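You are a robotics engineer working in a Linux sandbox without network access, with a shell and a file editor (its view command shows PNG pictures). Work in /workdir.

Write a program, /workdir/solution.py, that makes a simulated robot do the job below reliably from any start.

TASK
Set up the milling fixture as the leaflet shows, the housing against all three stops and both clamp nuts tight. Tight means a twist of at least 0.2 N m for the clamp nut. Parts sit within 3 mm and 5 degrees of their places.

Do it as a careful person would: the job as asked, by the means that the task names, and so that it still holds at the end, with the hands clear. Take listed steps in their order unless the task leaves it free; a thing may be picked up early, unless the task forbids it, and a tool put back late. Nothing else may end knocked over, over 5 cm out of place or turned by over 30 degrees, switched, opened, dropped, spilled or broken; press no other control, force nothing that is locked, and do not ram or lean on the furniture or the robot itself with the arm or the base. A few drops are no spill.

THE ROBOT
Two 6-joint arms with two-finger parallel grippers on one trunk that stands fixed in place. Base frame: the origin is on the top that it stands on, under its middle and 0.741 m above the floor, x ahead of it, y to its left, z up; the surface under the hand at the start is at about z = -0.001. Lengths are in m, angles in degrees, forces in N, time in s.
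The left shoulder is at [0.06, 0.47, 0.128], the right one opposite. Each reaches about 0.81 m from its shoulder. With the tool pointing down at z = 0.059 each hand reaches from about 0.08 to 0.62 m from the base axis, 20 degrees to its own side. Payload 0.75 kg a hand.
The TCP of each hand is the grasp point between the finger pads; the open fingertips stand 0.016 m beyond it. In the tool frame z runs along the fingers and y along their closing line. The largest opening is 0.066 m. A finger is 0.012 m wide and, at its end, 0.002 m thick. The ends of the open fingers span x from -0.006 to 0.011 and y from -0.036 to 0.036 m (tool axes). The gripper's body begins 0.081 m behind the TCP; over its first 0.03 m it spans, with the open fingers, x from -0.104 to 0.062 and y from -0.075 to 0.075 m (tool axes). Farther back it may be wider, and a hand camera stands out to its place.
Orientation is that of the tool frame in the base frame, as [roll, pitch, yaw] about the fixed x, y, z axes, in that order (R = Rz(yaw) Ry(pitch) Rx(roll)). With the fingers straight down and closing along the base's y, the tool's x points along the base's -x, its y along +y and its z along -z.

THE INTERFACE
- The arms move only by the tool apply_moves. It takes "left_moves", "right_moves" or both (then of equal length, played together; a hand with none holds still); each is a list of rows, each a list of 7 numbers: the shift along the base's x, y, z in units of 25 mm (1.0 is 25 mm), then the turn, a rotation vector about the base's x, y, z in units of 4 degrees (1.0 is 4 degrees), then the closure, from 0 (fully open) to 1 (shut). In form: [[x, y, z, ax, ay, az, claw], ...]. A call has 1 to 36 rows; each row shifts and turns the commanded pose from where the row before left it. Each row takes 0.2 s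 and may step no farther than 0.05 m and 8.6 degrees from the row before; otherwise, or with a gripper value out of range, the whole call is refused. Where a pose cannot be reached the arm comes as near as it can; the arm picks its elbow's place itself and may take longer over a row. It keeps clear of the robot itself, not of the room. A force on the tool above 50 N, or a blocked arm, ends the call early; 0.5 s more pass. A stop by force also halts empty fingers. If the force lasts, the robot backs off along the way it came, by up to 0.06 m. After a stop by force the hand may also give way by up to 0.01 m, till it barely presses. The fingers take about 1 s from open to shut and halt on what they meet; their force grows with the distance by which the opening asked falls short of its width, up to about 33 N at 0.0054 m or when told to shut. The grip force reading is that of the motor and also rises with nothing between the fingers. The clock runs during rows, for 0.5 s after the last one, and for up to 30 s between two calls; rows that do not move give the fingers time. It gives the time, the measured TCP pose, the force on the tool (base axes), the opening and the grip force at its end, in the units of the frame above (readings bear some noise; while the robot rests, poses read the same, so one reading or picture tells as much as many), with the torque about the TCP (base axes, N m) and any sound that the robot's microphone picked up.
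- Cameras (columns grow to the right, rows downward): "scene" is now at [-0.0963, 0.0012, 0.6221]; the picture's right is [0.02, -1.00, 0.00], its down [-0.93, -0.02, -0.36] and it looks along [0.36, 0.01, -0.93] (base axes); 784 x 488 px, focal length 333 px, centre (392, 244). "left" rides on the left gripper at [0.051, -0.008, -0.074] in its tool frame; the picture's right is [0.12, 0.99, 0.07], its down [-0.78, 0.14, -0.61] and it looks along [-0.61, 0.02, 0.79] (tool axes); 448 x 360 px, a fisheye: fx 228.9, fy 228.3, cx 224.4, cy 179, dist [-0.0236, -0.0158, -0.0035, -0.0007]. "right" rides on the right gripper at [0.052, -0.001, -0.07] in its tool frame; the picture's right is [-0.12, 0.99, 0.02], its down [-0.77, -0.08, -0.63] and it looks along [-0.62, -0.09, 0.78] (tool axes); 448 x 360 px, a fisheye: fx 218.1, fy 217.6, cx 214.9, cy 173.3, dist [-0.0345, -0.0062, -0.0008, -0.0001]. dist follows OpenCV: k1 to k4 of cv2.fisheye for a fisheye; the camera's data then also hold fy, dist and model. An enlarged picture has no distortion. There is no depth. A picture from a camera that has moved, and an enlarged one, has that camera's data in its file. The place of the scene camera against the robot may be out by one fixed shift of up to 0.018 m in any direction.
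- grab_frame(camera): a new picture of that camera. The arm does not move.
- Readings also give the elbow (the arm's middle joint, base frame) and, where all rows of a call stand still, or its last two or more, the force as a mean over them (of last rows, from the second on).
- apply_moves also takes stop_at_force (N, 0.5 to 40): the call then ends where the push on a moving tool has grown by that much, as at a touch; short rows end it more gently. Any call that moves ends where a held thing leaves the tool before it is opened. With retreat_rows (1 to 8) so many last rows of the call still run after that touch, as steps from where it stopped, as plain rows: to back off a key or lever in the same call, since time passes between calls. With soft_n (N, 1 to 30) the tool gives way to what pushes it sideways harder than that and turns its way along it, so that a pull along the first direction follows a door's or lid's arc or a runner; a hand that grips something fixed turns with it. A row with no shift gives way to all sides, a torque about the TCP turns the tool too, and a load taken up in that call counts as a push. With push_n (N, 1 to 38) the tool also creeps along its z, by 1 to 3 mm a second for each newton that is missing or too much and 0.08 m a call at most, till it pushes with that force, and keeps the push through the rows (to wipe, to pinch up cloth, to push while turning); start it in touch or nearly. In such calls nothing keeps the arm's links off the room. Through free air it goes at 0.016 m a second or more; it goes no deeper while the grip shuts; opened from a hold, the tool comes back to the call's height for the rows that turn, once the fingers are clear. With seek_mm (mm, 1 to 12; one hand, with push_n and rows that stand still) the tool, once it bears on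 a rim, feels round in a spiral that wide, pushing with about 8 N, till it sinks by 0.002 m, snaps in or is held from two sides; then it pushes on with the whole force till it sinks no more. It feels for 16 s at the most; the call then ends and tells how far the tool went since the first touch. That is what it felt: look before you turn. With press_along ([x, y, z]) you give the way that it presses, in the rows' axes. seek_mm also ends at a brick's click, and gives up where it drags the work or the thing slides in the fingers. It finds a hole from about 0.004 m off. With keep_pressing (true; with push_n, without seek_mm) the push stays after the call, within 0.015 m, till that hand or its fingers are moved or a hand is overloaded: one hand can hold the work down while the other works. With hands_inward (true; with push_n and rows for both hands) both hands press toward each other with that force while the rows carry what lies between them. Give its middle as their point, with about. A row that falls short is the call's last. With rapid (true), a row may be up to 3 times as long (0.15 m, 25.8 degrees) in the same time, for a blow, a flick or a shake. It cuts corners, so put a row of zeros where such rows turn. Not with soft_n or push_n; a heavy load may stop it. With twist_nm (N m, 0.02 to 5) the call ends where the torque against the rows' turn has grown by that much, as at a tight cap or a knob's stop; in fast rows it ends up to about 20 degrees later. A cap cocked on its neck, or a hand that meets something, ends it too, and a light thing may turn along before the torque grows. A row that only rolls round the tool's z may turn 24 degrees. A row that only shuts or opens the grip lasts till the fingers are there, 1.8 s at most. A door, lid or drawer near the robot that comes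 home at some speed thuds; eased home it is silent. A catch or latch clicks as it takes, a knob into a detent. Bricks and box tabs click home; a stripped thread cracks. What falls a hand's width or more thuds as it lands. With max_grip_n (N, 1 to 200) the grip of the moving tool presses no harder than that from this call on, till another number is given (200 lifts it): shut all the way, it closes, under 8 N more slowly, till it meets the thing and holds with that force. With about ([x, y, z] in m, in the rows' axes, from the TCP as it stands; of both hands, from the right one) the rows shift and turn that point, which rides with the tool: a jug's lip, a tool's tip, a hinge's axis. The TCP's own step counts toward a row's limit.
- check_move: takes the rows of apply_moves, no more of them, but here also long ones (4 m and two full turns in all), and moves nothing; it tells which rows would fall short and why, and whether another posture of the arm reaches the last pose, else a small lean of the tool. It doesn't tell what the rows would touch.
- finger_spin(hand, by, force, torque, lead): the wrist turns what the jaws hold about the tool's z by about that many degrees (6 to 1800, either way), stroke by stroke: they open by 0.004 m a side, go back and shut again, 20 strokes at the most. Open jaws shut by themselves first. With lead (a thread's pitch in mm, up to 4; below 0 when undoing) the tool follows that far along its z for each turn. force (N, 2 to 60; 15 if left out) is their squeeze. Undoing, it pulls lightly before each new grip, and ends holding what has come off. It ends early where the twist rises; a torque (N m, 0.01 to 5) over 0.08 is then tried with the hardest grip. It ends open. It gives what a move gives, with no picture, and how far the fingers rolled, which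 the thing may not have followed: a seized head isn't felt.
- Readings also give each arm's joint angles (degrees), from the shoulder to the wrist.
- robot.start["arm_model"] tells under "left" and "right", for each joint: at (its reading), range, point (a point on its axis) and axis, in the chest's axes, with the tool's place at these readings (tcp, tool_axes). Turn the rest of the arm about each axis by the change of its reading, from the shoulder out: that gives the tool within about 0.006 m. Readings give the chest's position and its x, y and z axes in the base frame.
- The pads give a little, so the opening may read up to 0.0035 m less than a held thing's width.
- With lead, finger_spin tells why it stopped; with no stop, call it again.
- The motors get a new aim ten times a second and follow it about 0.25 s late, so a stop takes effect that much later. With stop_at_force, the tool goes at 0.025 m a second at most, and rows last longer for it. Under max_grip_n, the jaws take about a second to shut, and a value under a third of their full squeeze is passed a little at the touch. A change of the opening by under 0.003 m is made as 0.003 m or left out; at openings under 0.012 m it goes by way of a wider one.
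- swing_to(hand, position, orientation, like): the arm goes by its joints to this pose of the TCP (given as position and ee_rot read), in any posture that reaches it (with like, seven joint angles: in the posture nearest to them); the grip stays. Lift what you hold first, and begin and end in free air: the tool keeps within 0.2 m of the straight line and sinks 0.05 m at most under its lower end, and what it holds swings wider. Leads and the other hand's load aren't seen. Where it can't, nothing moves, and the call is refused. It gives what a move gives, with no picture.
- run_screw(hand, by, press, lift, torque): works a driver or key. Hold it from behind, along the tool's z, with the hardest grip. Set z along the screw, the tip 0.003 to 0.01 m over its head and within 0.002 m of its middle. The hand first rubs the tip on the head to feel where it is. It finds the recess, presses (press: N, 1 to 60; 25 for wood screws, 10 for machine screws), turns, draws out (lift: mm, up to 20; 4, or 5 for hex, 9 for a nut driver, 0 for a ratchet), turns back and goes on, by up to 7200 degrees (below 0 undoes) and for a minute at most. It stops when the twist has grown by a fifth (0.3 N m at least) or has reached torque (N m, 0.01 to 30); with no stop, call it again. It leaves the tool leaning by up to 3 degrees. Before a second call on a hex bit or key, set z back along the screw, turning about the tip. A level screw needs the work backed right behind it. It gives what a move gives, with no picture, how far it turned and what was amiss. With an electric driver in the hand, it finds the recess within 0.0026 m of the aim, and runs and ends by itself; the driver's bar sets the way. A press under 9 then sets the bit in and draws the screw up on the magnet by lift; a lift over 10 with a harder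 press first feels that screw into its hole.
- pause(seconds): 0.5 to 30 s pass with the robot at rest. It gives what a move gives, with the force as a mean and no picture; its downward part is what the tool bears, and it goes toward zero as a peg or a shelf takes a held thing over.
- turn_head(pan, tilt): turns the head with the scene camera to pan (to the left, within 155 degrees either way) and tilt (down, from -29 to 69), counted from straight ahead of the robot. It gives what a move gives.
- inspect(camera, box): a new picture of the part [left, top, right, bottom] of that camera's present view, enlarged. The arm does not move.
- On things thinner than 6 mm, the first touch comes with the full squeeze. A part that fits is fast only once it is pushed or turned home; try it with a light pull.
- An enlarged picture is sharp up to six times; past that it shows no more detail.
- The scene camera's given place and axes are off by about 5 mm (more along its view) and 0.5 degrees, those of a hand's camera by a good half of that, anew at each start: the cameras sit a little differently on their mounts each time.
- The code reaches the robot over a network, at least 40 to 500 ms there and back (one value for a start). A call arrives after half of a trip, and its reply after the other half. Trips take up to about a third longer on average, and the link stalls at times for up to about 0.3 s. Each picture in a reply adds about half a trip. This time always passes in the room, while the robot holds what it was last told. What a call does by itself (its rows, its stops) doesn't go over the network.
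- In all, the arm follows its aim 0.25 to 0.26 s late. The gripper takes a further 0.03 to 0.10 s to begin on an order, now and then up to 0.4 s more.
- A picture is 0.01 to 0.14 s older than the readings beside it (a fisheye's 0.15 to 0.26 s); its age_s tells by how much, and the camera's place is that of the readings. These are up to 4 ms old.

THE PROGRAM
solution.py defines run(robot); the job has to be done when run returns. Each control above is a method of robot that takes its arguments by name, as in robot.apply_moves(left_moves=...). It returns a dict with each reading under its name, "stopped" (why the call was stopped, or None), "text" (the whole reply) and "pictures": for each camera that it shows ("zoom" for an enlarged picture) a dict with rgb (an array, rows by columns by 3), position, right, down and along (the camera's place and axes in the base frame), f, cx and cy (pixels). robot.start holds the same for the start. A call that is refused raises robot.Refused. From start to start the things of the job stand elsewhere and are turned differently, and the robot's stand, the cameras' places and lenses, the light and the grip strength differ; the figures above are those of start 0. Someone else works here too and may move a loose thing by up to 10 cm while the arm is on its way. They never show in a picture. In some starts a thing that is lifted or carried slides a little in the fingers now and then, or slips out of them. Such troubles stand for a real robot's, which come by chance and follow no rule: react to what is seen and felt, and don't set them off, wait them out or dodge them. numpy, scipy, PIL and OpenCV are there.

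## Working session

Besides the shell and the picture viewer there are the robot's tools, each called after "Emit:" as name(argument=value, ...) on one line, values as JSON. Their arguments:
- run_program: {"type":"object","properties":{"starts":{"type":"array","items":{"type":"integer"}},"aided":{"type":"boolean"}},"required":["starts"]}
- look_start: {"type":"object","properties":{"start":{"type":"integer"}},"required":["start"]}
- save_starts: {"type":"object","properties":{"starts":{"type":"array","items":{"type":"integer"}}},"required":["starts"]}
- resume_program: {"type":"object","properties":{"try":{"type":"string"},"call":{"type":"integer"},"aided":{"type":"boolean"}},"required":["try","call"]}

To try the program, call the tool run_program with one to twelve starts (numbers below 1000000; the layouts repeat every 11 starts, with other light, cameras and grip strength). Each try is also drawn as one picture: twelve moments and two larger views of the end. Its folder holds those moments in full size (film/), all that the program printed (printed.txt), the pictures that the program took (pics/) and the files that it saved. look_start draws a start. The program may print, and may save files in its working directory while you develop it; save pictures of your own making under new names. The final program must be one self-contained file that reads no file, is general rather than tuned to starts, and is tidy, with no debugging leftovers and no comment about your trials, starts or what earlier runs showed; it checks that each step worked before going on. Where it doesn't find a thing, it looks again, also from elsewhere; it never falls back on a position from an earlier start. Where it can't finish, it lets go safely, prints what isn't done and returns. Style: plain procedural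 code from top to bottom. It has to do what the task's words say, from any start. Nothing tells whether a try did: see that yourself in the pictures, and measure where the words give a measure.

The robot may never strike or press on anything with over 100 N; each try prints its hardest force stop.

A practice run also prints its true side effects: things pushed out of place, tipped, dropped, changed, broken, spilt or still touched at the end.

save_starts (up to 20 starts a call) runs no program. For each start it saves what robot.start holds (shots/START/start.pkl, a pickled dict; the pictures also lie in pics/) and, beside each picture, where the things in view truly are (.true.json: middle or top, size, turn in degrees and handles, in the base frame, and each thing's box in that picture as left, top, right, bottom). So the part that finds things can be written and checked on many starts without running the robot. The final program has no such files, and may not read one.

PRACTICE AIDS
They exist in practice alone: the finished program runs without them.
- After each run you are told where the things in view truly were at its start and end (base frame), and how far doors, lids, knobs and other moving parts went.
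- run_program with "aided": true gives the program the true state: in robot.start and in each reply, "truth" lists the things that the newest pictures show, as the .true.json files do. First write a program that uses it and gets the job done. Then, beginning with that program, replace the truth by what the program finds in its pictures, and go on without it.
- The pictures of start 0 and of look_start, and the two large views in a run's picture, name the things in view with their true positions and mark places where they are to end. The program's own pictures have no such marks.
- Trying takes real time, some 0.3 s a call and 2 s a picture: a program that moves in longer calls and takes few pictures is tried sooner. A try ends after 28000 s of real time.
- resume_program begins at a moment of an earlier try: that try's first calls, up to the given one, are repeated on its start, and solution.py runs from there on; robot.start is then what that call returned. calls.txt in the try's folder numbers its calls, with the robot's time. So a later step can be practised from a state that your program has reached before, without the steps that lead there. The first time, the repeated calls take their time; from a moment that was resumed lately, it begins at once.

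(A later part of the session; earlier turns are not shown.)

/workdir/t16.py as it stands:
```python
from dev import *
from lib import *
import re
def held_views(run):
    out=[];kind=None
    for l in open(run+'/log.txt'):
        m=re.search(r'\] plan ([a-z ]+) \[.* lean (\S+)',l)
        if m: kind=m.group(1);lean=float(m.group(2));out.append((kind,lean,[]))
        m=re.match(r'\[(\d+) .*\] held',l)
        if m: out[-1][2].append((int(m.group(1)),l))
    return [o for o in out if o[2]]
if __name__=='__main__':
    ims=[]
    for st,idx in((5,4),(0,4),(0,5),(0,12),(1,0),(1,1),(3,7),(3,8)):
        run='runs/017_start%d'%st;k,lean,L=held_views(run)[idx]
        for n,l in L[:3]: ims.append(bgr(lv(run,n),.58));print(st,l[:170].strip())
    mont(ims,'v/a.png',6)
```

```bash
cd /workdir && cat src/h_survey.py src/i_plan.py src/j_look.py
```

```text
# ---------------------------------------------------------------- finding the parts

def tints(view, points):
    if "tints" not in view:
        view["tints"] = cv2.blur(view["tone"], (5, 5)) @ np.float32([[1 / 3, 1, 0], [1 / 3, -1, 1], [1 / 3, 0, -1]])
    column, row = np.clip(project(view, points) + .5, 0, np.array(view["rgb"].shape[1::-1]) - 1).astype(int).T
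    return view["tints"][row, column]


def plate_grey(job, view):
    spots = np.array(list(itertools.product(range(-120, 121, 20), (-58, -30, 8, 58), [0])))
    return np.median(tints(view, apply(job["plate"], spots * job["scale"])), axis=0)


def ground(low, high, cell):
    return np.mgrid[low[0]:high[0]:cell, low[1]:high[1]:cell, 0:1].reshape(3, -1).T


def table_views(job):
    """Enlarged pictures of the table from the head, each with the places that it is to be searched at."""
    views = []
    for x, y in itertools.product((-140, 150), (-620, -207, 207)):
        view = scene_view(job, box_corners((x - 30, y - 30, 0), (x + 320, y + 445, 50)))
        views.append(dict(view, places=ground((x, y), (x + 290, y + 415), 2.5), grey=job["grey"]))
    return views


def search(job, views, kind, rests, around, cell=2.5, most=8):
    """Where a shape may be, in one of the poses that it can rest in. Gives pairs of score and pose, the best first."""
    form, scale = SHAPES[kind], job["scale"]
    rough = []
    for view in views:
        lift = UP * apply(scaled(rests[0], scale), form["middle"])[2]
        free = view["places"][~hidden(view["places"] + lift, view["pose"][:3, 3], around)]
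        for rest in rests:
            places = free
            for spot, colour in form["spots"]:
                seen = tints(view, places + apply(scaled(rest, scale), spot)) - view["grey"]
                places = places[(np.abs(seen - COLOURS[colour][0]) < COLOURS[colour][1]).all(1)]
            patches = places[:, :2] // (60 * cell) @ [100, 1]
            for near in (places[patches == patch] for patch in np.unique(patches)):
                frame = shifted(rest, near.mean(0))
                scores = sweep(view, form, scaled(frame, scale), floor_under(frame), near - near.mean(0), cell)
                rough += [(scores[i], shifted(rest, near[i]), view) for i in np.argsort(-scores)[:40] if scores[i] > .15]
    tried, found = [], []
    for _, T, view in sorted(rough, key=lambda entry: -entry[0]):
        if len(tried) < most and all(norm((T - U)[:3, 3]) > .3 * form["size"] or T[:3, 0] @ U[:3, 0] < .5 for U in tried):
            tried.append(T)
            freedom = on_a_top(T, 2 * cell, 0 if form.get("round") else 5)
            found.append(refine([(view, floor_under(T))], form, T, scale, freedom, 1.5 * cell)[::-1])
    return sorted(found, key=lambda entry: -entry[0])


def floor_under(T):
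    """What hides the pegs of a part that stands upright at T."""
    return [(FLOOR, T)] if T[2, 2] > .9 else []


def standing_poses(job, kind):
    form = SHAPES[kind]
    height = job["table"] + form["pegged"] * RACK_HEIGHT * job["scale"]
    return [pose(UP * height, rot_z(yaw)) for yaw in ([0] if form["round"] else np.arange(0, 360, 7.5))]


def survey(job, views):
    """Add the parts that are not yet accounted for to the known things."""
    def lacking(kind):
        return sum(step[0] == kind for step in STEPS) - sum(thing["kind"] == kind for thing in job["things"])

    around = [body for body in bodies(job) if body[0] is not MAST]
    found = [(score, kind, T) for kind in dict(STEPS) if lacking(kind)
             for score, T in search(job, views, kind, standing_poses(job, kind), around)]
    for score, kind, T in sorted(found, key=lambda entry: -entry[0]):
        thing = {"kind": kind, "pose": T, "seat": None, "done": False}
        free = min(distances([middle_of(job, thing)], *body)[0] for body in bodies(job)) > 3
        if free: trace("survey", kind, score, T[:3, 3], heading(T[:, 0]), lacking(kind))  #DBG
        if score > .3 and lacking(kind) and free:
            job["things"].append(thing)


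def find_plate(job):
    """Find the plate again from the head, with whatever is on it by now."""
    view = scene_view(job, box_corners((20, -290, 14), (380, 290, 14)))
    here = job["plate"]
    parts = [(SHAPES[thing["kind"]]["solids"], scaled(thing["pose"], job["scale"])) for thing in job["things"] if thing["seat"]]
    plate, score = refine([(view, parts)], SHAPES["plate"], here, job["scale"], on_a_top(here, 4, 1), 5)
    log("plate from the head", score, (plate - here)[:3, 3])  #DBG
    if score < .45:
        view.update(places=ground(here[:2, 3] - 130, here[:2, 3] + 130, 3), grey=job["grey"])
        rests = [pose(UP * here[2, 3], rot_z(turn) @ here[:3, :3]) for turn in range(-50, 51, 2)]
        score, plate = max([(score, plate), *search(job, [view], "plate", rests, [], 3, 2)], key=lambda entry: entry[0])
        log("PLATE searched", score, (plate - here)[:3, 3])  #DBG
    if score > .3:
        set_plate(job, plate)


def still_there(job, views, thing):
    """Whether a loose part shows where it is believed to be."""
    form, T = SHAPES[thing["kind"]], thing["pose"]
    view = min(views, key=lambda view: norm(view["places"] - T[:3, 3], axis=1).min())
    T, score = refine([(view, floor_under(T))], form, T, job["scale"], on_a_top(T, 2, 0 if form["round"] else 2), 2.5)
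    trace("still there", thing["kind"], score)  #DBG
    return score > .3


def find_leaflet(job):
    view = scene_view(job, np.array([(260, -420, 0), (260, 420, 0), (560, -380, 200), (560, 380, 200)]))
    view.update(places=ground((240, -260), (560, 300), 8), grey=job["grey"])
    rests = [pose(UP * job["table"], rot_z(yaw) * size / job["scale"])
             for yaw in range(-118, -61, 4) for size in np.arange(.91, 1.1, .03)]
    for score, T in search(job, [view], "leaflet", rests, [], 8, 1):
        log("leaflet", score, T[:3, 3], heading(T[:, 0]))  #DBG
        job["things"].append({"kind": "leaflet", "pose": T, "seat": None, "done": True})


def find_wall(job):
    """A wall stands a little beyond the table's right edge. Gives its frame, with y into the room."""
    view = scene_view(job, box_corners((150, -850, 0), (480, -430, 0)))
    x, y = np.mgrid[190:430:8, -800:-490:3]
    warmth = tints(view, np.c_[x.ravel(), y.ravel(), np.full(x.size, job["table"])])[:, 1:].sum(1).reshape(x.shape)
    edge = y[0, ndimage.gaussian_filter1d(warmth, 3, order=1, mode="nearest").argmax(1)]
    slope, offset = theilslopes(edge, x[:, 0])[:2]
    log("wall", offset, slope, np.median(np.abs(edge - offset - slope * x[:, 0])))  #DBG
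    return pose((0, min(offset - 45, -590), 0), rot_z(np.arctan(slope) / DEG))


def note_racks(job):
    """The racks lie under the rows of pegged parts."""
    feet = [thing["pose"][:3, 3] for thing in job["things"] if SHAPES[thing["kind"]].get("pegged")]
    for a, b in itertools.combinations(feet, 2):
        length = norm(b - a) / job["scale"]
        if length < 74:
            frame = scaled(pose(a, rot_z(heading(b - a))), job["scale"])
            job["racks"].append(([cuboid(-34, length + 34, -24, 24, -RACK_HEIGHT, 0, 99)], frame))
# ---------------------------------------------------------------- choosing grips and ways

def lifted_off(job, arm, T, pull):
    """Poses that lead from T up over everything on the table, and by the given distance toward an easy reach."""
    rise = max(0, job["table"] + (150 if arm["held"] else 125) - apply(T, FINGERTIPS)[2])
    straight = rise
    while straight > 0 and leeway(arm, shifted(T, UP * straight)) < 0:
        straight -= 10
    inward = (arm["shoulder"] - T[:3, 3]) * [1, 1, 0]
    return [shifted(T, UP * max(straight, 0)), shifted(T, UP * rise + unit(inward) * np.clip(norm(inward) - 290, -pull, pull))]


def travel(job, arm, goal):
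    """Take the hand to a pose by the plainest way that keeps clear of everything."""
    here, around = tool_pose(arm), bodies(job)
    width = max(arm["width"], WIDEST * (1 - arm["claw"]))

    def room(T):
        return min(hand_gaps(job, T, width, around).min(), 10 * leeway(arm, T) + 25)

    enough, best = min(14, room(here) - 1, room(goal) - 1), (-np.inf, None)
    for pulls in sorted(itertools.product((0, 50, 120, 200), repeat=2), key=sum):
        way = [here, *lifted_off(job, arm, here, pulls[0]), *lifted_off(job, arm, goal, pulls[1])[::-1], goal]
        way = [b for a, b in zip([pose()] + way, way) if np.abs(a - b).max() > .01]
        least = min((room(T) for a, b in zip(way, way[1:]) for T in route(arm, a, b, 30)), default=enough)
        best = max(best, (least, way), key=lambda entry: entry[0])
        if least >= enough:
            break
    if pulls != (0, 0): trace("travel", pulls, best[0], enough)  #DBG
    return move(arm, best[1][1:-1], 40) and move(arm, [goal], 20, rest=2)


def park(job, arm):
    if norm((tool_pose(arm) - parking_pose(arm))[:3, 3]) > 40:
        travel(job, arm, parking_pose(arm))


def grip_pose(job, kind, along, lean):
    """The tool in a part's frame, closing along its y and leaning about that line."""
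    height = SHAPES[kind]["grip_height"] * job["scale"] + 5 * np.cos(lean * DEG) + 5 * abs(np.sin(lean * DEG))
    return pose((along * job["scale"], 0, height), rot_y(180 + lean)) @ pose(-PADS)


def opening(job, kind, spare):
    return min(WIDEST, SHAPES[kind]["width"] * job["scale"] + spare)


def awkwardness(job, arm, T, width, around):
    """What speaks against working at a tool pose: a stretched or folded arm, and things close to the hand."""
    if min(leeway(arm, T), leeway(arm, shifted(T, UP * 45))) < 0:
        return np.inf
    q, gaps = joints_for(arm, T), hand_gaps(job, T, width, around)
    if gaps.min() < 0:
        return np.inf
    failures = sum(norm(to_vector(inv(T) @ U)) < 25 for U in job["failed"])
    return ((np.maximum(0, 12 - gaps) ** 2).sum() / 25 + (max(0, 55 - q[2]) / 15) ** 2 + (max(0, q[2] - 140) / 6) ** 2
            + (q[5] / 150) ** 4 + (q[3] / 40) ** 2 + 6 * failures)


def holds(job, thing, T, leans):
    """The ways in which either hand can hold a part that is at T."""
    kind, around, ways = thing["kind"], bodies(job, thing), []
    form = SHAPES[kind]
    around = [body for body in around if body[0] is MAST or norm((body[1] - T)[:2, 3]) < 400]
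    spins = range(0, 360, 15 if form["round"] else 180)
    for arm, along, lean, spin in itertools.product(job["arms"], form["grips"], leans, spins):
        grip, held = grip_pose(job, kind, along, lean), T
        if form["round"]:
            held = T @ pose(rotation=rot_z(spin))
        elif spin:
            grip = grip @ pose(2 * FINGERTIPS * [1, 0, 0], rot_z(180))
        cost = awkwardness(job, arm, held @ grip, opening(job, kind, 12), around) + (lean / 22) ** 2 + (along / 12) ** 2
        if cost < np.inf:
            ways.append({"cost": cost, "arm": arm, "pose": held, "grip": grip,
                         "manner": (arm["side"], along, lean, 0 if form["round"] else spin)})
    return ways


def make_way(job, arm):
    for other in job["arms"]:
        if other is not arm:
            park(job, other)


def in_reach(job, hold):
    """Ask the robot, once, whether the arm gets to a hold without meeting its own body."""
    if "in reach" not in hold:
        arm, T = hold["arm"], hold["pose"] @ hold["grip"]
        make_way(job, arm)
        high, above, goal = (joints_for(arm, shifted(T, UP * height)) for height in (60, 40, -4))
        way = [*np.linspace(arm["joints"], high, 5)[1:], above, goal]
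        rows = rows_for(arm, [forward(arm, q - sag(q)) for q in way])
        text = arm["robot"].check_move(**{arm["side"] + "_moves": rows})["text"]
        hold["in reach"] = str(len(rows)) not in text.split("(")[0]
        if "short" in text: trace("refused", hold["in reach"], T[:3, 3], joints_for(arm, T).round(), text[26:130])  #DBG
    return hold["in reach"]


def best_carry(job, starts, ends):
    """The least awkward pair of holds, at the start and at the end, with the same hand and grip."""
    pairs = [(a, b) for a in starts for b in ends if a["manner"] == b["manner"]]
    for a, b in sorted(pairs, key=lambda pair: pair[0]["cost"] + pair[1]["cost"]):
        if in_reach(job, a) and in_reach(job, b):
            return {"cost": a["cost"] + b["cost"], "arm": a["arm"], "grip": a["grip"], "from": a["pose"], "to": b["pose"]}
    return {"cost": np.inf}


def stroke_holds(job, thing, seat):
    """The nearer hand's holds on a nut at its seat, in the order of the longest clockwise stroke that it has room for."""
    def roll(hold):
        return joints_for(arm, hold["pose"] @ hold["grip"])[5]

    T = seat_pose(job, seat)
    arm = min(job["arms"], key=lambda arm: norm(arm["shoulder"] - T[:3, 3]))
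    free = sorted((hold for hold in holds(job, thing, T, [0])
                   if hold["arm"] is arm and abs(roll(hold)) < 160 and in_reach(job, hold)), key=roll)
    return list(max(np.split(free, np.flatnonzero(np.diff([roll(hold) for hold in free]) > 20) + 1), key=len))


def stopovers(job, thing):
    """Seats at which a part can be left for another grip or the other hand."""
    form = SHAPES[thing["kind"]]
    if form["pegged"]:
        seats = [(*hole, 0) for hole in HOLES[10:]] if form["round"] else []
        return [seat for seat in seats if all(other["seat"] != seat for other in job["things"])]
    spots = ground((60, -160), (380, 161), 20) + UP * (job["table"] + 5)
    rim = (spots[:, None] + np.r_[ring(form["size"] / 2 + 10, 0)[::2], [[0, 0, 0]]]).reshape(-1, 3)
    room = np.min([distances(rim, *body) for body in bodies(job)], axis=0).reshape(len(spots), -1).min(1)
    spots = spots[np.argsort(np.abs(spots[:, 1]) / 8 + np.abs(spots[:, 0] - 150) / 20 - room)[:12:3]]
    return [(x, y, -PLATE_HEIGHT, 0) for x, y, _ in apply(inv(job["plate"]), spots) / job["scale"]]


def plan_carry(job, thing, seat):
    """The next carry that takes a part toward its seat, straight or by a stopover; None if there is none."""
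    def all_holds(T):
        return holds(job, thing, T, (0, -12, 12, -24, 24, -36, 36))

    starts = all_holds(thing["pose"])
    stroke = stroke_holds(job, thing, seat) if thing["kind"] == "nut" else []
    ends = stroke[:max(1, len(stroke) - 14)] or all_holds(seat_pose(job, seat))
    best = dict(best_carry(job, starts, ends), seat=seat, stroke=[inv(seat_pose(job, seat)) @ hold["pose"] for hold in stroke])
    for stop in stopovers(job, thing) if best["cost"] > 30 else []:
        between = all_holds(seat_pose(job, stop))
        first = best_carry(job, starts, between)
        cost = first["cost"] + best_carry(job, between, ends)["cost"]
        if cost < best["cost"]:
            best = dict(first, seat=stop, cost=cost)
    if best["cost"] < np.inf: log("plan", thing["kind"], thing["pose"][:3, 3], "->", np.array(best["seat"]), best["arm"]["side"], "cost", best["cost"], "lean", angle_between(best["grip"][:3, 2], -UP), joints_for(best["arm"], best["from"] @ best["grip"]).round(), joints_for(best["arm"], best["to"] @ best["grip"]).round())  #DBG
    return best if best["cost"] < np.inf else None
# ---------------------------------------------------------------- close looks from the hand

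def own_fingers(arm):
    return fingers(arm["width"], [FINGER_END, FINGER_ROOT]), tool_pose(arm)


def view_of(job, arm, kind, T, margin):
    corners = SHAPES[kind]["corners"] * job["scale"]
    return hand_view(arm, apply(T, box_corners(corners.min(0) - margin, corners.max(0) + margin)))


def look_at(job, arm, thing, reach):
    """Find a part that rests within reach of where it is believed to be, and note its pose. Tells whether it is there."""
    form, scale, T = SHAPES[thing["kind"]], job["scale"], thing["pose"]
    view = view_of(job, arm, thing["kind"], T, reach * .7)
    others = [own_fingers(arm), *floor_under(T), *bodies(job, thing)]
    shifts = ground((-reach, -reach), (reach + .1, reach + .1), 1)
    rough = []
    for turn in [0] if form["round"] else (-8, -4, 0, 4, 8):
        U = pose(T[:3, 3], rot_z(turn) @ T[:3, :3])
        scores = sweep(view, form, scaled(U, scale), others, shifts, 1)
        rough.append((scores.max(), shifted(U, shifts[scores.argmax()])))
    U = max(rough, key=lambda entry: entry[0])[1]
    U, score = refine([(view, others)], form, U, scale, on_a_top(U, 2, 0 if form["round"] else 3, .4), 1.5)
    log("look", thing["kind"], score, (U - T)[:3, 3], wrapped(heading(U[:, 0]) - heading(T[:, 0])), versus(job, thing["kind"], U))  #DBG
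    if score > .35:
        thing["pose"] = U
    return score > .35


def grip_freedom(grip, shifts, turns):
    """The freedom of a part in the fingers, from its spread along and about the tool's axes."""
    axes, pads = grip[:3, :3], apply(grip, PADS)
    return np.block([[axes, np.cross(pads, axes.T).T * DEG], [0 * axes, axes]]) * np.r_[shifts, turns]


def fit_held(view, others, form, tool, grip, scale):
    """The pose of a part that was in a grip and may have slid down or swung in it, and how well that fits."""
    def best_fit(turns, across, shifts, tilt):
        steps = np.array([x * tool[:3, 0] - z * UP for x in across for z in np.arange(-5, 14, .7)])
        rough = []
        for turn in turns:
            U = tool @ pose(PADS, rot_y(turn)) @ pose(-PADS) @ inv(grip)
            scores = sweep(view, form, scaled(U, scale), others, steps, .7) - .003 * norm(steps, axis=1)
            rough.append((scores.max(), shifted(U, steps[scores.argmax()])))
        U = max(rough, key=lambda entry: entry[0])[1]
        freedom = np.c_[grip_freedom(inv(U) @ tool, shifts, (.2, tilt, .3 * (not form["round"]))), np.eye(6)[2] * 2]
        return refine([(view, others)], form, U, scale, freedom, 1.3)

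    slid = best_fit([0], [0], (.06, .15, .05), .3)
    swung = best_fit(range(-24, 25, 3), range(-4, 5), (.5, .3, .05), 1)
    trace("held", slid[1], to_vector(inv(tool) @ slid[0] @ grip), "swung", swung[1], to_vector(inv(tool) @ swung[0] @ grip), "SWUNG" * int(swung[1] > slid[1] + .12))  #DBG
    return swung if swung[1] > slid[1] + .12 else slid


def look_at_held(job, arm, resting=False):
    """See how the part sits in the fingers, before it is lifted or after. Tells whether it is still there."""
    kind, scale = arm["held"]["kind"], job["scale"]
    form = SHAPES[kind]
    view = view_of(job, arm, kind, tool_pose(arm) @ inv(arm["grip"]), 5)
    tool, others = tool_pose(arm), [own_fingers(arm), *bodies(job)]
    if resting:
        T = tool @ inv(arm["grip"])
        freedom = grip_freedom(arm["grip"], (.6, .5, .1), (.3, .3, 1 - form["round"]))
        T, score = refine([(view, others + floor_under(T))], form, T, scale, freedom, 1.2)
    else:
        T, score = fit_held(view, others, form, tool, arm["grip"], scale)
    log("held", score, to_vector(inv(tool) @ T @ arm["grip"]), versus(job, kind, T))  #DBG
    if score > .3:
        arm["grip"] = inv(T) @ tool
    return score > .3


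def set_plate(job, plate):
    for thing in job["things"]:
        if thing["seat"]:
            thing["pose"] = plate @ inv(job["plate"]) @ thing["pose"]
    job["plate"] = plate


def look_at_seat(job, arm, seat):
    """Measure the plate anew from close to a seat. Tells whether it is about where it was."""
    others = [own_fingers(arm)] + [body for body in bodies(job) if body[0] is not SHAPES["plate"]["solids"]]
    if arm["held"]:
        others.append((SHAPES[arm["held"]["kind"]]["solids"], scaled(tool_pose(arm) @ inv(arm["grip"]), job["scale"])))
    view = hand_view(arm, apply(job["plate"], ring(95, 0, *seat[:2]) * job["scale"]))
    plate, score = refine([(view, others)], SHAPES["plate"], job["plate"], job["scale"], on_a_top(job["plate"], 2, .5, .5), 3)
    log("plate", score, (plate - job["plate"])[:3, 3], heading(plate[:, 0]) - heading(job["plate"][:, 0]), "z", plate[2, 3] - job["table"] - 22 * job["scale"])  #DBG
    if score > .35:
        set_plate(job, plate)
    return score > .35
```

```bash
cd /workdir && cat src/k_handle.py src/l_nut.py src/z_main.py src/dbg.py; cat build.py ed.py ev.sh lg.py
```

```text
# ---------------------------------------------------------------- taking and seating a part

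def holding(job, arm, kind):
    return -5 < arm["width"] - SHAPES[kind]["width"] * job["scale"] < 2


def back_off(arm, height):
    move(arm, [shifted(tool_pose(arm), UP * 14)], 5, touching=True)
    return move(arm, [shifted(tool_pose(arm), UP * (height - 14))], 15, rest=2)


def pick_up(job, thing, carry):
    """Look at a part from above, grip it and lift it clear. Tells whether the hand then holds it."""
    arm, kind = carry["arm"], thing["kind"]
    form = SHAPES[kind]
    thing["pose"] = carry["from"]
    grasp = thing["pose"] @ carry["grip"]
    depth = apply(thing["pose"], form["corners"] * job["scale"])[:, 2].max() - apply(grasp, FINGERTIPS)[2]
    arm["claw"] = 1 - opening(job, kind, 14) / WIDEST
    if not (travel(job, arm, shifted(grasp, UP * (depth + 30))) and look_at(job, arm, thing, 12)):
        return False
    grasp = thing["pose"] @ carry["grip"]
    job["failed"].append(grasp)
    if not (move(arm, [shifted(grasp, UP * (depth + 8))], 10, rest=2) and look_at(job, arm, thing, 4)):
        return False
    grasp = thing["pose"] @ carry["grip"]
    if (settle(arm, shifted(grasp, UP * (depth + 6)), (1.2, 4))
            and move(arm, [shifted(grasp, UP * 2.5)], 5, stop_at_force=18) and settle(arm, grasp, (.8, .9))):
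        set_opening(arm, 0)
        log("gripped", arm["width"] - form["width"] * job["scale"], to_vector(inv(grasp) @ tool_pose(arm)), arm["force"])  #DBG
    if arm["claw"] < 1 or not holding(job, arm, kind):
        set_opening(arm, opening(job, kind, 14))
        back_off(arm, depth + 25)
        return False
    job["failed"].pop()
    slip = to_vector(inv(grasp) @ tool_pose(arm))
    arm["held"], arm["grip"], thing["seat"] = thing, carry["grip"] @ from_vector(slip * [1, 0, 1, 0, 1, 0]), None
    look_at_held(job, arm, resting=True)
    back_off(arm, 30)
    return holding(job, arm, kind)


def lead_in(job, kind, seat):
    """How high over its seat a part meets the hole or the stud that guides it."""
    if seat[2] < 0 or kind == "housing":
        return 0
    return job["scale"] * (SHANK_LENGTH if SHAPES[kind]["pegged"] else STUD_TOP - seat[2])


def held_height(arm, goal):
    return (tool_pose(arm) @ inv(arm["grip"]) - goal)[2, 3]


def feel_down(arm, goal, height):
    """Lower the held part till it touches or has sunk to a height over its goal."""
    aim = dipped(arm, tool_pose(arm), 4)
    for _ in range(8):
        aim = dipped(arm, aim, 3)
        moved = move(arm, [aim], 4, touching=True)
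        trace("feel", (tool_pose(arm) @ inv(arm["grip"]) - goal)[:3, 3], (tool_pose(arm) - aim)[2, 3], arm["force"])  #DBG
        if not moved or held_height(arm, goal) < height or (tool_pose(arm) - aim)[2, 3] + arm["force"][2] / 2 > 7:
            return


def push_home(arm, goal):
    """Press a part that has entered straight down to its seat."""
    for beyond in (1.5, 4, 7):
        aim = shifted(tool_pose(arm), -UP * (held_height(arm, goal) + beyond))
        aim[:2, 3] = (aim + goal @ arm["grip"])[:2, 3] / 2
        move(arm, [aim], 4, touching=True, stop_at_force=22)
        trace("home", (tool_pose(arm) @ inv(arm["grip"]) - goal)[:3, 3], arm["force"])  #DBG
        if held_height(arm, goal) < .8:
            return


def bring_down(job, carry):
    """Take the held part over its seat and lower it there, still in the fingers. Tells whether it went in."""
    arm, seat = carry["arm"], carry["seat"]
    kind = arm["held"]["kind"]
    entry = lead_in(job, kind, seat)
    spin = inv(seat_pose(job, seat)) @ carry["to"] @ pose((2.5, -2.5, 0) if kind == "housing" else (0, 0, 0))
    goal = seat_pose(job, seat) @ spin
    if not travel(job, arm, shifted(goal @ arm["grip"], UP * (entry + 30))):
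        return False
    for attempt in range(7):
        if not (holding(job, arm, kind) and look_at_held(job, arm) and (seat[2] < 0 or look_at_seat(job, arm, seat))):
            return False
        goal = seat_pose(job, seat) @ spin
        if attempt == 0:
            move(arm, [shifted(goal @ arm["grip"], UP * (22 if kind == "housing" else entry + 10))], 8, rest=2)
            continue
        aside = rot_z(heading(tool_pose(arm)[:, 1]) + (0, 0, 0, 90, 270, 0, 180)[attempt])[:, 0] * (attempt > 2)
        over = dipped(arm, shifted(goal @ arm["grip"], UP * (entry - .5) + aside), -5)
        end = apply(inv(arm["grip"]), -UP * entry * SHAPES[kind]["pegged"])
        if kind == "housing":
            settle(arm, shifted(goal @ arm["grip"], UP * 19), (1, 3), end)
            move(arm, [shifted(over, UP * 2)], 5, stop_at_force=18)
        settle(arm, over, (.45 if entry else 1, 2.2), end, sunk=7)
        feel_down(arm, goal, entry - 3 if entry and kind != "nut" else -4)
        if kind == "nut" and entry:
            if start_nut(job, carry):
                return True
            move(arm, [shifted(goal @ arm["grip"], UP * (entry + 10))], 5, rest=2)
            continue
        else:
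            if entry and held_height(arm, goal) < entry - 2:
                push_home(arm, goal)
            if held_height(arm, goal) < max(3, entry / 2):
                return True
        log("MISSED", attempt, held_height(arm, goal))  #DBG
        move(arm, [shifted(tool_pose(arm), UP * (entry + 8 - held_height(arm, goal)))], 5, rest=2)
    return False


def press_to_stops(job, arm):
    """Slide the held housing along its pads to the back stops, then to the side stop."""
    start = tool_pose(arm)
    for step in ((0, 5, -1.5), (-6, 4.5, -1.5), (-6, 6, -1.5)):
        move(arm, [shifted(start, job["plate"][:3, :3] @ step)], 2, rest=1, touching=True)
        trace("press", to_vector(inv(job["plate"]) @ tool_pose(arm) @ inv(arm["grip"])), arm["force"])  #DBG


def let_go(job, arm, pressing=False):
    """Open the hand, take the strain off it and draw it up."""
    thing = arm["held"]
    T = tool_pose(arm) @ inv(arm["grip"])
    depth = apply(T, SHAPES[thing["kind"]]["corners"] * job["scale"])[:, 2].max() - apply(tool_pose(arm), FINGERTIPS)[2]
    here = tool_pose(arm)
    if not pressing:
        move(arm, [here], touching=True)
    set_opening(arm, opening(job, thing["kind"], 11))
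    if pressing:
        move(arm, [shifted(here, UP * 2)], touching=True)
    trace("let go", (tool_pose(arm) @ inv(arm["grip"]) - T)[:3, 3])  #DBG
    arm["held"], thing["pose"] = None, pose(T[:3, 3], rot_z(heading(T[:, 0])))
    back_off(arm, depth + 12)
# ---------------------------------------------------------------- the nuts

def stroke_from_here(job, carry, height):
    """Tool poses that turn the held nut clockwise as far as there is room, down its thread from a height over the seat."""
    arm, seat = carry["arm"], seat_pose(job, carry["seat"])
    goals = [seat @ spin @ arm["grip"] for spin in carry["stroke"]]
    rolls = [joints_for(arm, T)[5] - arm["joints"][5] for T in goals]
    return [shifted(T, UP * (height - PITCH * job["scale"] * roll / 360)) for T, roll in zip(goals, rolls) if roll > 5]


def start_nut(job, carry):
    """Turn the nut that rests on its stud and try it with a light pull. Tells whether its thread took."""
    arm, seat = carry["arm"], seat_pose(job, carry["seat"])
    move(arm, stroke_from_here(job, carry, held_height(arm, seat) - 2.5), touching=True, twist_nm=MOST_TWIST)
    here, height = tool_pose(arm), held_height(arm, seat)
    for rise in (1, 2.5, 4, 5.5):
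        move(arm, [shifted(here, UP * rise)], touching=True)
        trace("pull", held_height(arm, seat), arm["force"], near_truth(seat))  #DBG
        if held_height(arm, seat) > height + 1.5:
            log("MISSED nut", height)  #DBG
            move(arm, [shifted(here, UP * 8)], 3, rest=1, stop_at_force=12)
            return False
        if rise > 2 and arm["force"][2] < -10:
            break
    return True


def grip_anew(job, carry, height):
    """Open, turn back and take the nut again. Tells whether the hand holds it."""
    arm, seat = carry["arm"], seat_pose(job, carry["seat"])
    move(arm, [shifted(tool_pose(arm), UP * .5)], touching=True)
    set_opening(arm, opening(job, "nut", 14))
    arm["grip"] = shifted(grip_pose(job, "nut", 0, 0), UP * 2)
    goals = [shifted(seat @ spin @ arm["grip"], UP * height) for spin in carry["stroke"]]
    move(arm, [shifted(T, UP) for T in goals[:0:-1] if joints_for(arm, T)[5] < arm["joints"][5]] + goals[:1], rest=1)
    settle(arm, goals[0], (1.2, 1.4))
    set_opening(arm, 0)
    return holding(job, arm, "nut")


def tighten(job, carry):
    """Run the started nut down stroke by stroke till the pads slip on it. Tells whether it ended tight."""
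    arm, scale = carry["arm"], job["scale"]
    turns, twists = 0.5, []
    while turns < 12:
        height = max(0, THREAD_TOP - carry["seat"][2] - PITCH * turns) * scale
        if not grip_anew(job, carry, height):
            return False
        first, goals = arm["joints"][5], stroke_from_here(job, carry, held_height(arm, seat_pose(job, carry["seat"])))
        count = 7 if turns < 4 else 3
        for i in range(0, len(goals), count):
            free = move(arm, goals[i:i + count], touching=True, twist_nm=MOST_TWIST)
            stalled = "torque grew" in (arm["reply"]["stopped"] or "")
            twists.append(1.0 if stalled else arm["reply"][arm["side"] + "_torque"][2])
            if not free:
                break
        turns += max(arm["joints"][5] - first, 60) / 360
        gained = np.array(twists) - np.median(twists[:8])
        trace("stroke %.2f" % turns, "aim %.1f" % height, (tool_pose(arm) @ inv(arm["grip"]) - seat_pose(job, carry["seat"]))[:3, 3], np.array(twists[-(i // count + 1):]), near_truth(seat_pose(job, carry["seat"])))  #DBG
        if (gained > TIGHT).sum() >= 5 or max(twists) > MOST_TWIST:
            break
    return turns > 3.5 and gained.max() > TIGHT
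# ---------------------------------------------------------------- the job

def get_ready(robot):
    """Find the plate, measure the robot against it and find the parts. Gives the job's state, or None."""
    arms = [make_arm(robot, side) for side in ("left", "right")]
    for arm in arms:
        move(arm, [shifted(tool_pose(arm), UP * 20), parking_pose(arm)], rest=2)
        look_at_fingers(arm)
    robot.turn_head(pan=0, tilt=66)
    lens = robot.grab_frame(camera="scene")["pictures"]["scene"]
    job = {"robot": robot, "arms": arms, "lens": lens, "camera": given_camera(lens), "things": [], "racks": [], "failed": []}
    DBG["job"] = job  #DBG
    view = scene_view(job, box_corners((20, -290, 14), (380, 290, 14)))
    seen = sight_plate(view, pose((200, 0, 14), rot_z(-90)), 1, (290, 180), 180)
    job["first plate"], job["sight"] = view["pose"] @ inv(seen[0]), (seen[0], sight_weight(seen[1]))
    adjust(job)
    job["grey"] = plate_grey(job, dict(view, pose=job["camera"]))
    arms[1]["wall"] = find_wall(job)
    find_leaflet(job)
    for arm in arms:
        for i, sight in enumerate(CALIBRATION_VIEWS):
            look_at_plate(job, arm, *sight)
            if i in (0, len(CALIBRATION_VIEWS) - 1):
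                adjust(job)
        park(job, arm)
    job["things"] = []
    find_leaflet(job)
    survey(job, table_views(job))
    note_racks(job)
    return job


def look_round(job):
    """With the hands out of the way, see anew where the plate and the loose parts are."""
    for arm in job["arms"]:
        park(job, arm)
    find_plate(job)
    views = table_views(job)
    held = [arm["held"] for arm in job["arms"]]
    job["things"] = [thing for thing in job["things"] if thing["done"] or any(thing is other for other in held)
                     or still_there(job, views, thing)]
    survey(job, views)


def forget(job, thing):
    job["things"] = [other for other in job["things"] if other is not thing]


def open_steps(job):
    return [step for step in STEPS if not any(thing["done"] and thing["seat"] == step[1] for thing in job["things"])]


def next_part(job, kind, seat):
    """Of the loose parts of a kind, the one that lies toward the seat's side."""
    loose = [thing for thing in job["things"] if thing["kind"] == kind and not thing["done"]]
    begun = [thing for thing in loose if thing.get("meant for") == seat]
    rank = sorted(step[1] for step in open_steps(job) if step[0] == kind).index(seat)
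    loose = begun or sorted(loose, key=lambda thing: -thing["pose"][1, 3])[:rank + 1]
    return loose[-1] if loose else None


def sits_right(job, thing, seat):
    off = inv(seat_pose(job, seat)) @ thing["pose"]
    turn = 0 if SHAPES[thing["kind"]]["round"] else heading(off[:, 0])
    log("placed", thing["kind"], off[:3, 3], turn)  #DBG
    if thing["kind"] == "housing":
        gaps = apply(off, HOLES[3:6]) - HOLES[3:6]
        return max(-gaps[0, 1], -gaps[1, 1], gaps[2, 0]) < .5 and norm(off[:2, 3]) < 3
    return norm(off[:2, 3]) < 2.2 and abs(turn) < 3


def put_down(job, carry):
    """Seat the held part, let go of it and see how it sits. Tells whether it is known where it then is."""
    arm, seat = carry["arm"], carry["seat"]
    thing = arm["held"]
    final = seat == thing["meant for"]
    if not bring_down(job, carry):
        return False
    pressing = final and thing["kind"] == "housing"
    if pressing:
        press_to_stops(job, arm)
    if final and thing["kind"] == "nut":
        thing["tight"] = tighten(job, carry)
    let_go(job, arm, pressing)
    if seat[2] >= 0:
        thing["seat"] = seat
        look_at_seat(job, arm, seat)
    thing["pose"][2, 3] = seat_pose(job, seat)[2, 3]
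    if not look_at(job, arm, thing, 5):
        return False
    thing["done"] = final and sits_right(job, thing, seat)
    return True


def fit_part(job, kind, seat):
    """Do one step of the leaflet, with as many carries as it takes. Tells whether it is done."""
    for attempt in range(7):
        thing = next_part(job, kind, seat)
        carry = thing and plan_carry(job, thing, seat)
        if carry:
            arm, thing["meant for"] = carry["arm"], seat
            make_way(job, arm)
            if pick_up(job, thing, carry) and put_down(job, carry):
                if thing["done"]:
                    return True
                continue
            log("TROUBLE", kind, "held" if arm["held"] else "not held", arm["width"])  #DBG
            checkpoint(job)  #DBG
            if arm["held"] and holding(job, arm, kind):
                return False
            if arm["held"]:
                arm["held"] = None
                forget(job, thing)
        look_round(job)
        if not thing and not next_part(job, kind, seat):
            return False
    return False


def run(robot):
    robot = Spy(robot)  #DBG
    job = restore(robot) or get_ready(robot)
    for kind, seat in open_steps(job):
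        checkpoint(job)  #DBG
        if not fit_part(job, kind, seat):
            print("not done:", kind)
            break
    for arm in job["arms"]:
        park(job, arm)
    scene_view(job, apply(job["plate"], box_corners((-150, -80, 0), (150, 80, 60))))  #DBG
    log("END real", time.time() - DBG["t0"], [thing.get("tight") for thing in job["things"] if thing["kind"] == "nut"])  #DBG
import pickle, time, os
np.set_printoptions(precision=2, suppress=True, linewidth=220)
DBG = {"n": 0, "t": 0.0, "t0": time.time(), "truth": None, "job": None}
def _fmt(a): return " ".join("%.2f" % x if isinstance(x, (float, np.floating)) else str(x) for x in a)
def log(*a):
    with open("log.txt", "a") as f: f.write("[%d %.0fs] %s\n" % (DBG["n"], DBG["t"], _fmt(a)))
def trace(*a): log("   .", *a)
def keep_view(view, arm):
    view["id"] = DBG["n"]
    os.makedirs("views", exist_ok=True)
    d = {k: v for k, v in view.items() if k not in ("rgb", "tone")}
    d["png"] = cv2.imencode(".png", view["rgb"])[1]
    if arm: d.update(joints=arm["joints"], side=arm["side"], mount=arm["mount"], errors=arm["errors"], held=arm.get("held"))
    job = DBG["job"]
    if job: d["job"] = {k: v for k, v in job.items() if k not in ("robot", "arms", "lens", "sights")}
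    pickle.dump(d, open("views/%03d.pkl" % DBG["n"], "wb"))
class Spy:
    def __init__(s, r): s.r = r; s.start = r.start; s.Refused = r.Refused; DBG["truth"] = r.start.get("truth")
    def __getattr__(s, k):
        def f(**kw):
            out = getattr(s.r, k)(**kw)
            DBG["n"] += 1; DBG["t"] = out.get("t", DBG["t"])
            if out.get("truth"): DBG["truth"] = out["truth"]
            if k != "inspect":
                with open("calls.pkl", "ab") as fh: pickle.dump((DBG["n"], k, kw, {a: b for a, b in out.items() if a != "pictures"}), fh)
            return out
        return f
def truth(name): return [t for t in DBG["truth"] or [] if t["name"] == name]
def checkpoint(job):
    d = {k: v for k, v in job.items() if k != "robot"}
    d["arms"] = [{k: v for k, v in a.items() if k != "robot"} for a in job["arms"]]
    pickle.dump(d, open("ck%d.pkl" % DBG["n"], "wb")); log("checkpoint", DBG["n"])
def restore(robot):
    if "arm_model" in robot.start and robot.start.get("t", 0) == 0: return None
    run, n = open("/workdir/resume.txt").read().split()
    job = pickle.load(open("/workdir/runs/%s/ck%s.pkl" % (run, n), "rb"))
    job["robot"] = robot; DBG["n"] = int(n); DBG["job"] = job
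    for a in job["arms"]: a["robot"] = robot
    return job
TRUE_NAMES = {"housing": "bearing housing", "strap": "strap clamp", "nut": "clamp nut"}
def versus(job, kind, T):
    p = apply(T, SHAPES[kind]["middle"] * job["scale"]); c = truth(TRUE_NAMES.get(kind, kind))
    if not c: return ""
    t = min(c, key=lambda t: norm(np.array(t["centre"]) * 1000 - p))
    return "TRUE%s tilt %s/%.1f" % ((np.array(t["centre"]) * 1000 - p).round(1), t["tilt"], angle_between(T[:3, 2], UP))
def near_truth(T):
    return [(t["centre"], t.get("yaw"), t["tilt"]) for t in truth("clamp nut") + truth("strap clamp") if norm(np.array(t["centre"][:2]) * 1000 - T[:2, 3]) < 25]
import sys,glob,re
final='--final' in sys.argv
extra=[a for a in sys.argv[1:] if not a.startswith('--')]
files=sorted(f for f in glob.glob('/workdir/src/?_*.py'))
text='\n\n'.join(open(f).read() for f in files)
if final: text=''.join(l for l in text.splitlines(True) if not l.rstrip().endswith('#DBG'))
else: text+='\n\n'+open('/workdir/src/dbg.py').read()
open('/workdir/lib.py','w').write(text) if not final else None
for e in extra: text+='\n\n'+open(e).read()
compile(text,'solution.py','exec')
open('/workdir/solution.py','w').write(text)
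import re
def sub(p,*pairs):
    s=open(p).read()
    for a,b in zip(pairs[::2],pairs[1::2]):
        assert s.count(a)==1,(p,a,s.count(a))
        s=s.replace(a,b)
    open(p,'w').write(s)
def redef(p,name,new):
    s=open(p).read();a=s.index('def %s('%name);m=re.search(r'\n\n\n(?=\S)',s[a:]);b=a+m.start()+1 if m else len(s)
    s=s[:a]+(new.strip('\n')+'\n'+s[b:] if new else s[b+2:])
    open(p,'w').write(s.rstrip('\n')+'\n')
# usage: ev.sh RUN [width]
for d in runs/$1_start*; do echo "== $d"; grep -h "TROUBLE\|MISSED\|STOP\|SWUNG\|HEARD\|PLATE\|not settled\|END\|Error\|LOST\|lay down" $d/log.txt | sed 's/; the commanded pose is now the measured one//; s/ (\(left\|right\) hand)//; s/stopped in //' | tr -s ' ' | cut -c1-${2:-130}; done
import sys,re,glob
run=glob.glob('/workdir/runs/%s'%sys.argv[1].replace('_','_start'))[0];R=[tuple(map(int,a.split('-'))) for a in sys.argv[2:] if a[0]!='w']
w=[int(a[1:]) for a in sys.argv[2:] if a[0]=='w'] or [200]
print('==',sys.argv[1])
for l in open(run+'/log.txt'):
    m=re.match(r'\[(\d+) \d+s\] *(.*)',l)
    if m and any(a<=int(m.group(1))<=b for a,b in R): print(m.group(1),re.sub(' +',' ',m.group(2)).replace('; the commanded pose is now the measured one','').replace('[ ','[')[:w[0]])
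```

```bash
cd /workdir && grep -h "stroke" runs/021_start6/log.txt | cut -c1-230 | tr -s ' ' | head -30; echo; grep -h "stroke" runs/021_start5/log.txt | cut -c1-230 | tr -s ' ' | tail -8; cat t23.py
```

```text
[630 937s] . stroke 1.33 aim 6.8 [0.18 0.49 7.01] [0.1 0.08 0.05] [([0.218, -0.127, 0.094], -144.0, 0), ([0.218, -0.127, 0.074], 96.0, 0)]
[640 964s] . stroke 2.16 aim 5.7 [-0.24 -0.11 5.55] [0.08 0.05 0.09] [([0.218, -0.127, 0.093], -83.0, 0), ([0.218, -0.127, 0.074], 96.0, 0)]
[650 992s] . stroke 2.99 aim 4.6 [ 0.07 -0.98 2.1 ] [0.08 0.12 0.11] [([0.218, -0.127, 0.092], -23.0, 0), ([0.218, -0.127, 0.074], 96.0, 0)]
[658 1018s] . stroke 3.82 aim 3.5 [-0.15 0.52 3.35] [0.04 0.1 0.05] [([0.218, -0.127, 0.091], 38.0, 0), ([0.218, -0.127, 0.074], 96.0, 0)]
[666 1043s] . stroke 4.65 aim 2.4 [-0.11 0.48 1.65] [0.07 0.07 0.09] [([0.218, -0.127, 0.09], 98.0, 0), ([0.218, -0.127, 0.074], 96.0, 0)]
[678 1072s] . stroke 5.48 aim 1.3 [-0.08 0.3 0.37] [0.05 0.11 0.07 0.11 0.1 0.06 0.06] [([0.218, -0.127, 0.089], 158.0, 0), ([0.218, -0.127, 0.074], 96.0, 0)]
[691 1103s] . stroke 6.31 aim 0.2 [-0.09 1.06 -1.59] [0.1 0.05 0.14 0.64 0.46 0.53 0.43] [([0.218, -0.127, 0.088], -29.0, 0), ([0.218, -0.127, 0.074], 97.0, 0)]
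[759 1208s] . stroke 1.33 aim 6.8 [-0.35 0.43 6.93] [0.05 0.06 0.07] [([0.2, 0.047, 0.094], -168.0, 0), ([0.2, 0.047, 0.074], -84.0, 0)]
[768 1235s] . stroke 2.16 aim 5.7 [-1.02 0.89 3.43] [0.07 0.07 0.06] [([0.2, 0.047, 0.093], -105.0, 0), ([0.2, 0.047, 0.074], -84.0, 0)]
[778 1263s] . stroke 2.99 aim 4.6 [-0.07 0.28 3.24] [0.06 0.06 0.07] [([0.2, 0.047, 0.092], -46.0, 0), ([0.2, 0.047, 0.074], -84.0, 0)]
[788 1291s] . stroke 3.82 aim 3.5 [-0.15 0.11 2.18] [0.08 0.06 0.07] [([0.2, 0.047, 0.091], 15.0, 0), ([0.2, 0.047, 0.074], -84.0, 0)]
[796 1316s] . stroke 4.66 aim 2.4 [-0.47 0.45 1.52] [0.05 0.1 0.08] [([0.2, 0.047, 0.09], 77.0, 0), ([0.2, 0.047, 0.074], -84.0, 0)]
[808 1346s] . stroke 5.49 aim 1.3 [-0.53 0.35 0.94] [0.11 0.1 0.04 0.04 0.13 0.1 0.07] [([0.2, 0.047, 0.089], 138.0, 0), ([0.2, 0.047, 0.074], -84.0, 0)]
[820 1377s] . stroke 6.31 aim 0.2 [ 0.51 -0.62 1.19] [0.12 0.58 0.45 0.37 0.56 0.56 0.5 ] [([0.2, 0.047, 0.088], 36.0, 0), ([0.2, 0.047, 0.074], -84.0, 0)]

[817 1111s] . stroke 4.65 aim 2.2 [-1.52 0.78 2.77] [0.05 0.03 0.06] [([0.218, 0.054, 0.079], 106.0, 0), ([0.218, 0.054, 0.065], -95.0, 0)]
[830 1138s] . stroke 5.49 aim 1.2 [-1.88 0.95 -0.67] [0.1 0.04 0.06 0. 0.05 0.15 0.29] [([0.218, 0.054, 0.078], 174.0, 0), ([0.218, 0.054, 0.065], -95.0, 0)]
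[841 1164s] . stroke 5.98 aim 0.1 [ -5.56 -14.07 2.14] [ 0.42 0.36 0.18 -0.04] [([0.214, 0.061, 0.078], 156.0, 0), ([0.215, 0.061, 0.065], -93.0, 0)]
[849 1179s] . stroke 6.15 aim 0.0 [-21.49 -10.53 -0.64] [0.01] [([0.215, 0.06, 0.078], 156.0, 0), ([0.215, 0.06, 0.065], -93.0, 0)]
[858 1192s] . stroke 6.38 aim 0.0 [-26.26 5.1 1.34] [ 0.03 -0.03] [([0.216, 0.059, 0.078], 156.0, 0), ([0.216, 0.059, 0.065], -94.0, 0)]
[865 1204s] . stroke 6.58 aim 0.0 [-25.01 -5.62 -1.49] [-0.01 -0.01] [([0.216, 0.059, 0.078], 156.0, 0), ([0.216, 0.059, 0.065], -94.0, 0)]
[873 1218s] . stroke 6.84 aim 0.0 [-12.65 1.34 1.14] [0.31 0.02] [([0.228, 0.052, 0.078], 153.0, 0), ([0.228, 0.053, 0.065], -97.0, 0)]
[888 1238s] . stroke 7.09 aim 0.0 [10.6 -0.38 0.65] [ 0.35 -0.01] [([0.208, 0.054, 0.078], 152.0, 0), ([0.208, 0.054, 0.065], -92.0, 0)]
from dev import *
from lib import *
import sys
run=sys.argv[1];a,b=map(int,sys.argv[2].split('-'))
L={}
for l in open(run+'/log.txt'):
    if l[0]=='[' and l[1].isdigit(): L.setdefault(int(l[1:].split()[0]),[]).append(l.split(']',1)[1].strip()[:90])
for n,k,kw,r in calls(run):
    if a<=n<=b:
        t=r.get('truth') or []
        print(n,k,r['stopped'] and r['stopped'][:30],' || '.join(L.get(n,[])),[(x['name'],x['centre'],x['tilt']) for x in t if 'nut' in x['name']])
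```

```bash
cd /workdir && cp -r src src_021 && cat t18.py | head -40; cat t17.py | head -40; cat t20.py; cat dev.py; grep -h "adjust rms" runs/021_*/log.txt | cut -c1-60 | awk 'NR%5==0'
```

```text
from t17 import *
def looks(run):
    for l in open(run+'/log.txt'):
        m=re.match(r'\[(\d+) .*\] look ([a-z ]+) (\d\S+)',l)
        if m: yield int(m.group(1)),m.group(2),float(m.group(3))
if __name__=='__main__':
  ims=[]
  for st in range(5):
    run='runs/017_start%d'%st
    for n,k,sc in list(looks(run)):
        if k=='nut' and len(ims)<8: ims.append(bgr(lv(run,n),.8))
  for st in (0,3):
    ims.append(cv2.resize(cv2.imread(sorted(glob.glob('runs/017_start%d/film/*'%st))[-1])[130:270,330:470],(358,358),interpolation=cv2.INTER_CUBIC))
  mont(ims,'v/a.png',5)
from t16 import *
import sys
def cases(runs):
    for run in runs:
        for i,(k,lean,L) in enumerate(held_views(run)):
            V=[lv(run,n) for n,l in L[:3]];r=V[0];s=r['job']['scale']
            T=r['held']['pose'];c=inv(r['tool'])@T;T=shifted(T,-r['tool'][:3,1]*apply(c,SHAPES[k]['middle']*[0,0,0]+[0,0,SHAPES[k]['grip_height']+5])[1])
            for v in V: v['T']=v['pose']@inv(r['pose'])@T;v['others']=[(fingers(v['width'],[FINGER_END,FINGER_ROOT]),v['tool'])]
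            r['others']+=floor_under(T)
            yield run,i,k,lean,s,V,[l for n,l in L]
def draw(v,k,T,s,z=1,c=(0,255,0),im=None):
    e,o=seen_edges(v,SHAPES[k],scaled(T,s),v['others'])
    if im is None: im=bgr(v,z);im=(255*(im/255.)**.55).astype('u1')
    return dots(im,project(v,apply(scaled(T,s),e[:,:3])),z,c,1.6)
if __name__=='__main__':
    ims=[]
    for run,i,k,lean,s,V,L in cases(['runs/017_start%d'%i for i in(1,4)]):
        if i in (0,3,8,12):
            v=V[1];T,sc=refine([(v,v['others'])],SHAPES[k],v['T'],s,grip_freedom(inv(v['T'])@v['tool'],(.5,.4,.01),(.01,.01,0)),1.2)
            ims.append(draw(v,k,T,s,1.4)[70:560,130:500])
    mont(ims,'v/a.png',4)
from t17 import *
import lib,time
lib.trace=lambda *a:OUT.append('%.2f z%4.1f / %.2f x%4.1f p%5.1f %s'%(a[1],a[2][2],a[4],a[5][0],a[5][4],a[6]))
runs=['runs/017_start%d'%i for i in range(6)]
for run,i,k,lean,s,V,L in cases(runs):
    form=SHAPES[k];r=V[0];tw=0 if form['round'] else 1;OUT=[]
    T0,s0=refine([(r,r['others'])],form,r['T'],s,grip_freedom(inv(r['T'])@r['tool'],(.6,.5,.1),(.3,.3,tw)),1.2)
    g=inv(T0)@r['tool'];t0=time.time()
    for l in L[1:]:
        v=lv(run,int(l[1:].split()[0]));J=dict(v['job'],arms=[{'held':None,'shoulder':np.array([60,470,0])}]);J['things']=[t for t in J['things'] if t['done']]
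        T,sc=fit_held(v,[(fingers(v['width'],[FINGER_END,FINGER_ROOT]),v['tool'])]+bodies(J),form,v['tool'],g,s);g=inv(T)@v['tool']
        m=re.search(r'tilt (\S+)/',l);OUT[-1]+=' t%s/%.0f'%(m and m.group(1),angle_between(T[:3,2],UP))
    if len(L)>3 or 'SW' in ''.join(OUT): print(run[-1],i,k,lean,'%.1fs'%((time.time()-t0)/len(OUT)),' | '.join(OUT))
import json,cv2,numpy as np,pickle,glob,os
from scipy.spatial.transform import Rotation as Ro
from mont import mont
np.set_printoptions(precision=2,suppress=True,linewidth=200)
def load(path):
    p=json.load(open(path[:-4]+'.json'))
    for k in ('position','right','down','along','dist'):
        if k in p: p[k]=np.array(p[k])
    p['rgb']=cv2.imread(path)[:,:,::-1].copy()
    return p
def lastrun(start=None):
    r=sorted(glob.glob('/workdir/runs/*_start%s'%('*' if start is None else start)),key=lambda s:int(os.path.basename(s).split('_')[0]))
    return r[-1]
def lv(run,n=None):
    d=pickle.load(open(run if n is None else '%s/views/%03d.pkl'%(run,n),'rb'))
    d['rgb']=cv2.imdecode(d.pop('png'),1); d['tone']=np.log(d['rgb'].astype('f4')+20)
    return d
def views(run): return [lv(f) for f in sorted(glob.glob(run+'/views/*.pkl'),key=lambda f:int(os.path.basename(f)[:-4]))]
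def calls(run):
    out=[]
    with open(run+'/calls.pkl','rb') as f:
        while True:
            try: out.append(pickle.load(f))
            except EOFError: return out
def bgr(v,k=1):
    im=cv2.resize(v['rgb'][:,:,::-1],None,fx=k,fy=k,interpolation=cv2.INTER_CUBIC if k>=1 else cv2.INTER_AREA).copy()
    cv2.putText(im,str(v.get('id','')),(3,14),0,0.5,(0,255,255),1); return im
def dots(im,uv,k=1,c=(0,255,0),r=1):
    for u,v in np.reshape(uv,(-1,2)):
        if abs(u)<5000 and abs(v)<5000: cv2.circle(im,(int(round(((u+.5)*k-.5)*16)),int(round(((v+.5)*k-.5)*16))),int(r*12),c,-1,cv2.LINE_AA,4)
    return im
def grid(v,o,eu,ev,ur,vr,size=500,step=5):
    import lib
    k=size/max(ur[1]-ur[0],vr[1]-vr[0])
    u,w=np.meshgrid(ur[0]+np.arange(int((ur[1]-ur[0])*k))/k,vr[1]-np.arange(int((vr[1]-vr[0])*k))/k)
    P=np.array(o)+u[...,None]*np.array(eu)+w[...,None]*np.array(ev)
    im=lib.sample(v['rgb'],lib.project(v,P))[:,:,::-1]; im=(255*(im/255.)**.7).astype('u1');g=im.copy()
    for a in range(int(np.ceil(ur[0]/step))*step,int(ur[1]),step):
        x=int(round((a-ur[0])*k));cv2.line(g,(x,0),(x,9999),(0,255,0),1)
        if a%(2*step)==0: cv2.putText(im,str(a),(x+1,12),0,.38,(0,0,255),1)
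    for a in range(int(np.ceil(vr[0]/step))*step,int(vr[1]),step):
        y=int(round((vr[1]-a)*k));cv2.line(g,(0,y),(9999,y),(0,255,0),1)
        if a%(2*step)==0: cv2.putText(im,str(a),(1,y-1),0,.38,(0,0,255),1)
    return cv2.addWeighted(im,.8,g,.2,0)
[64 107s] adjust rms 0.45 max 1.47 plate [182.26   6.2   17.
[64 83s] adjust rms 0.59 max 1.94 plate [182.72  49.45  14.3
[65 82s] adjust rms 0.59 max 2.10 plate [154.85   1.1   18.0
[65 86s] adjust rms 0.58 max 2.07 plate [205.81 -29.24  17.8
[65 108s] adjust rms 0.53 max 2.00 plate [208.6  -42.47  23.
[65 76s] adjust rms 0.62 max 2.97 plate [192.35 -94.92  16.2
[65 80s] adjust rms 0.64 max 2.20 plate [197.51  16.73  15.1
[65 77s] adjust rms 0.55 max 1.78 plate [146.14  -9.71  14.5
```

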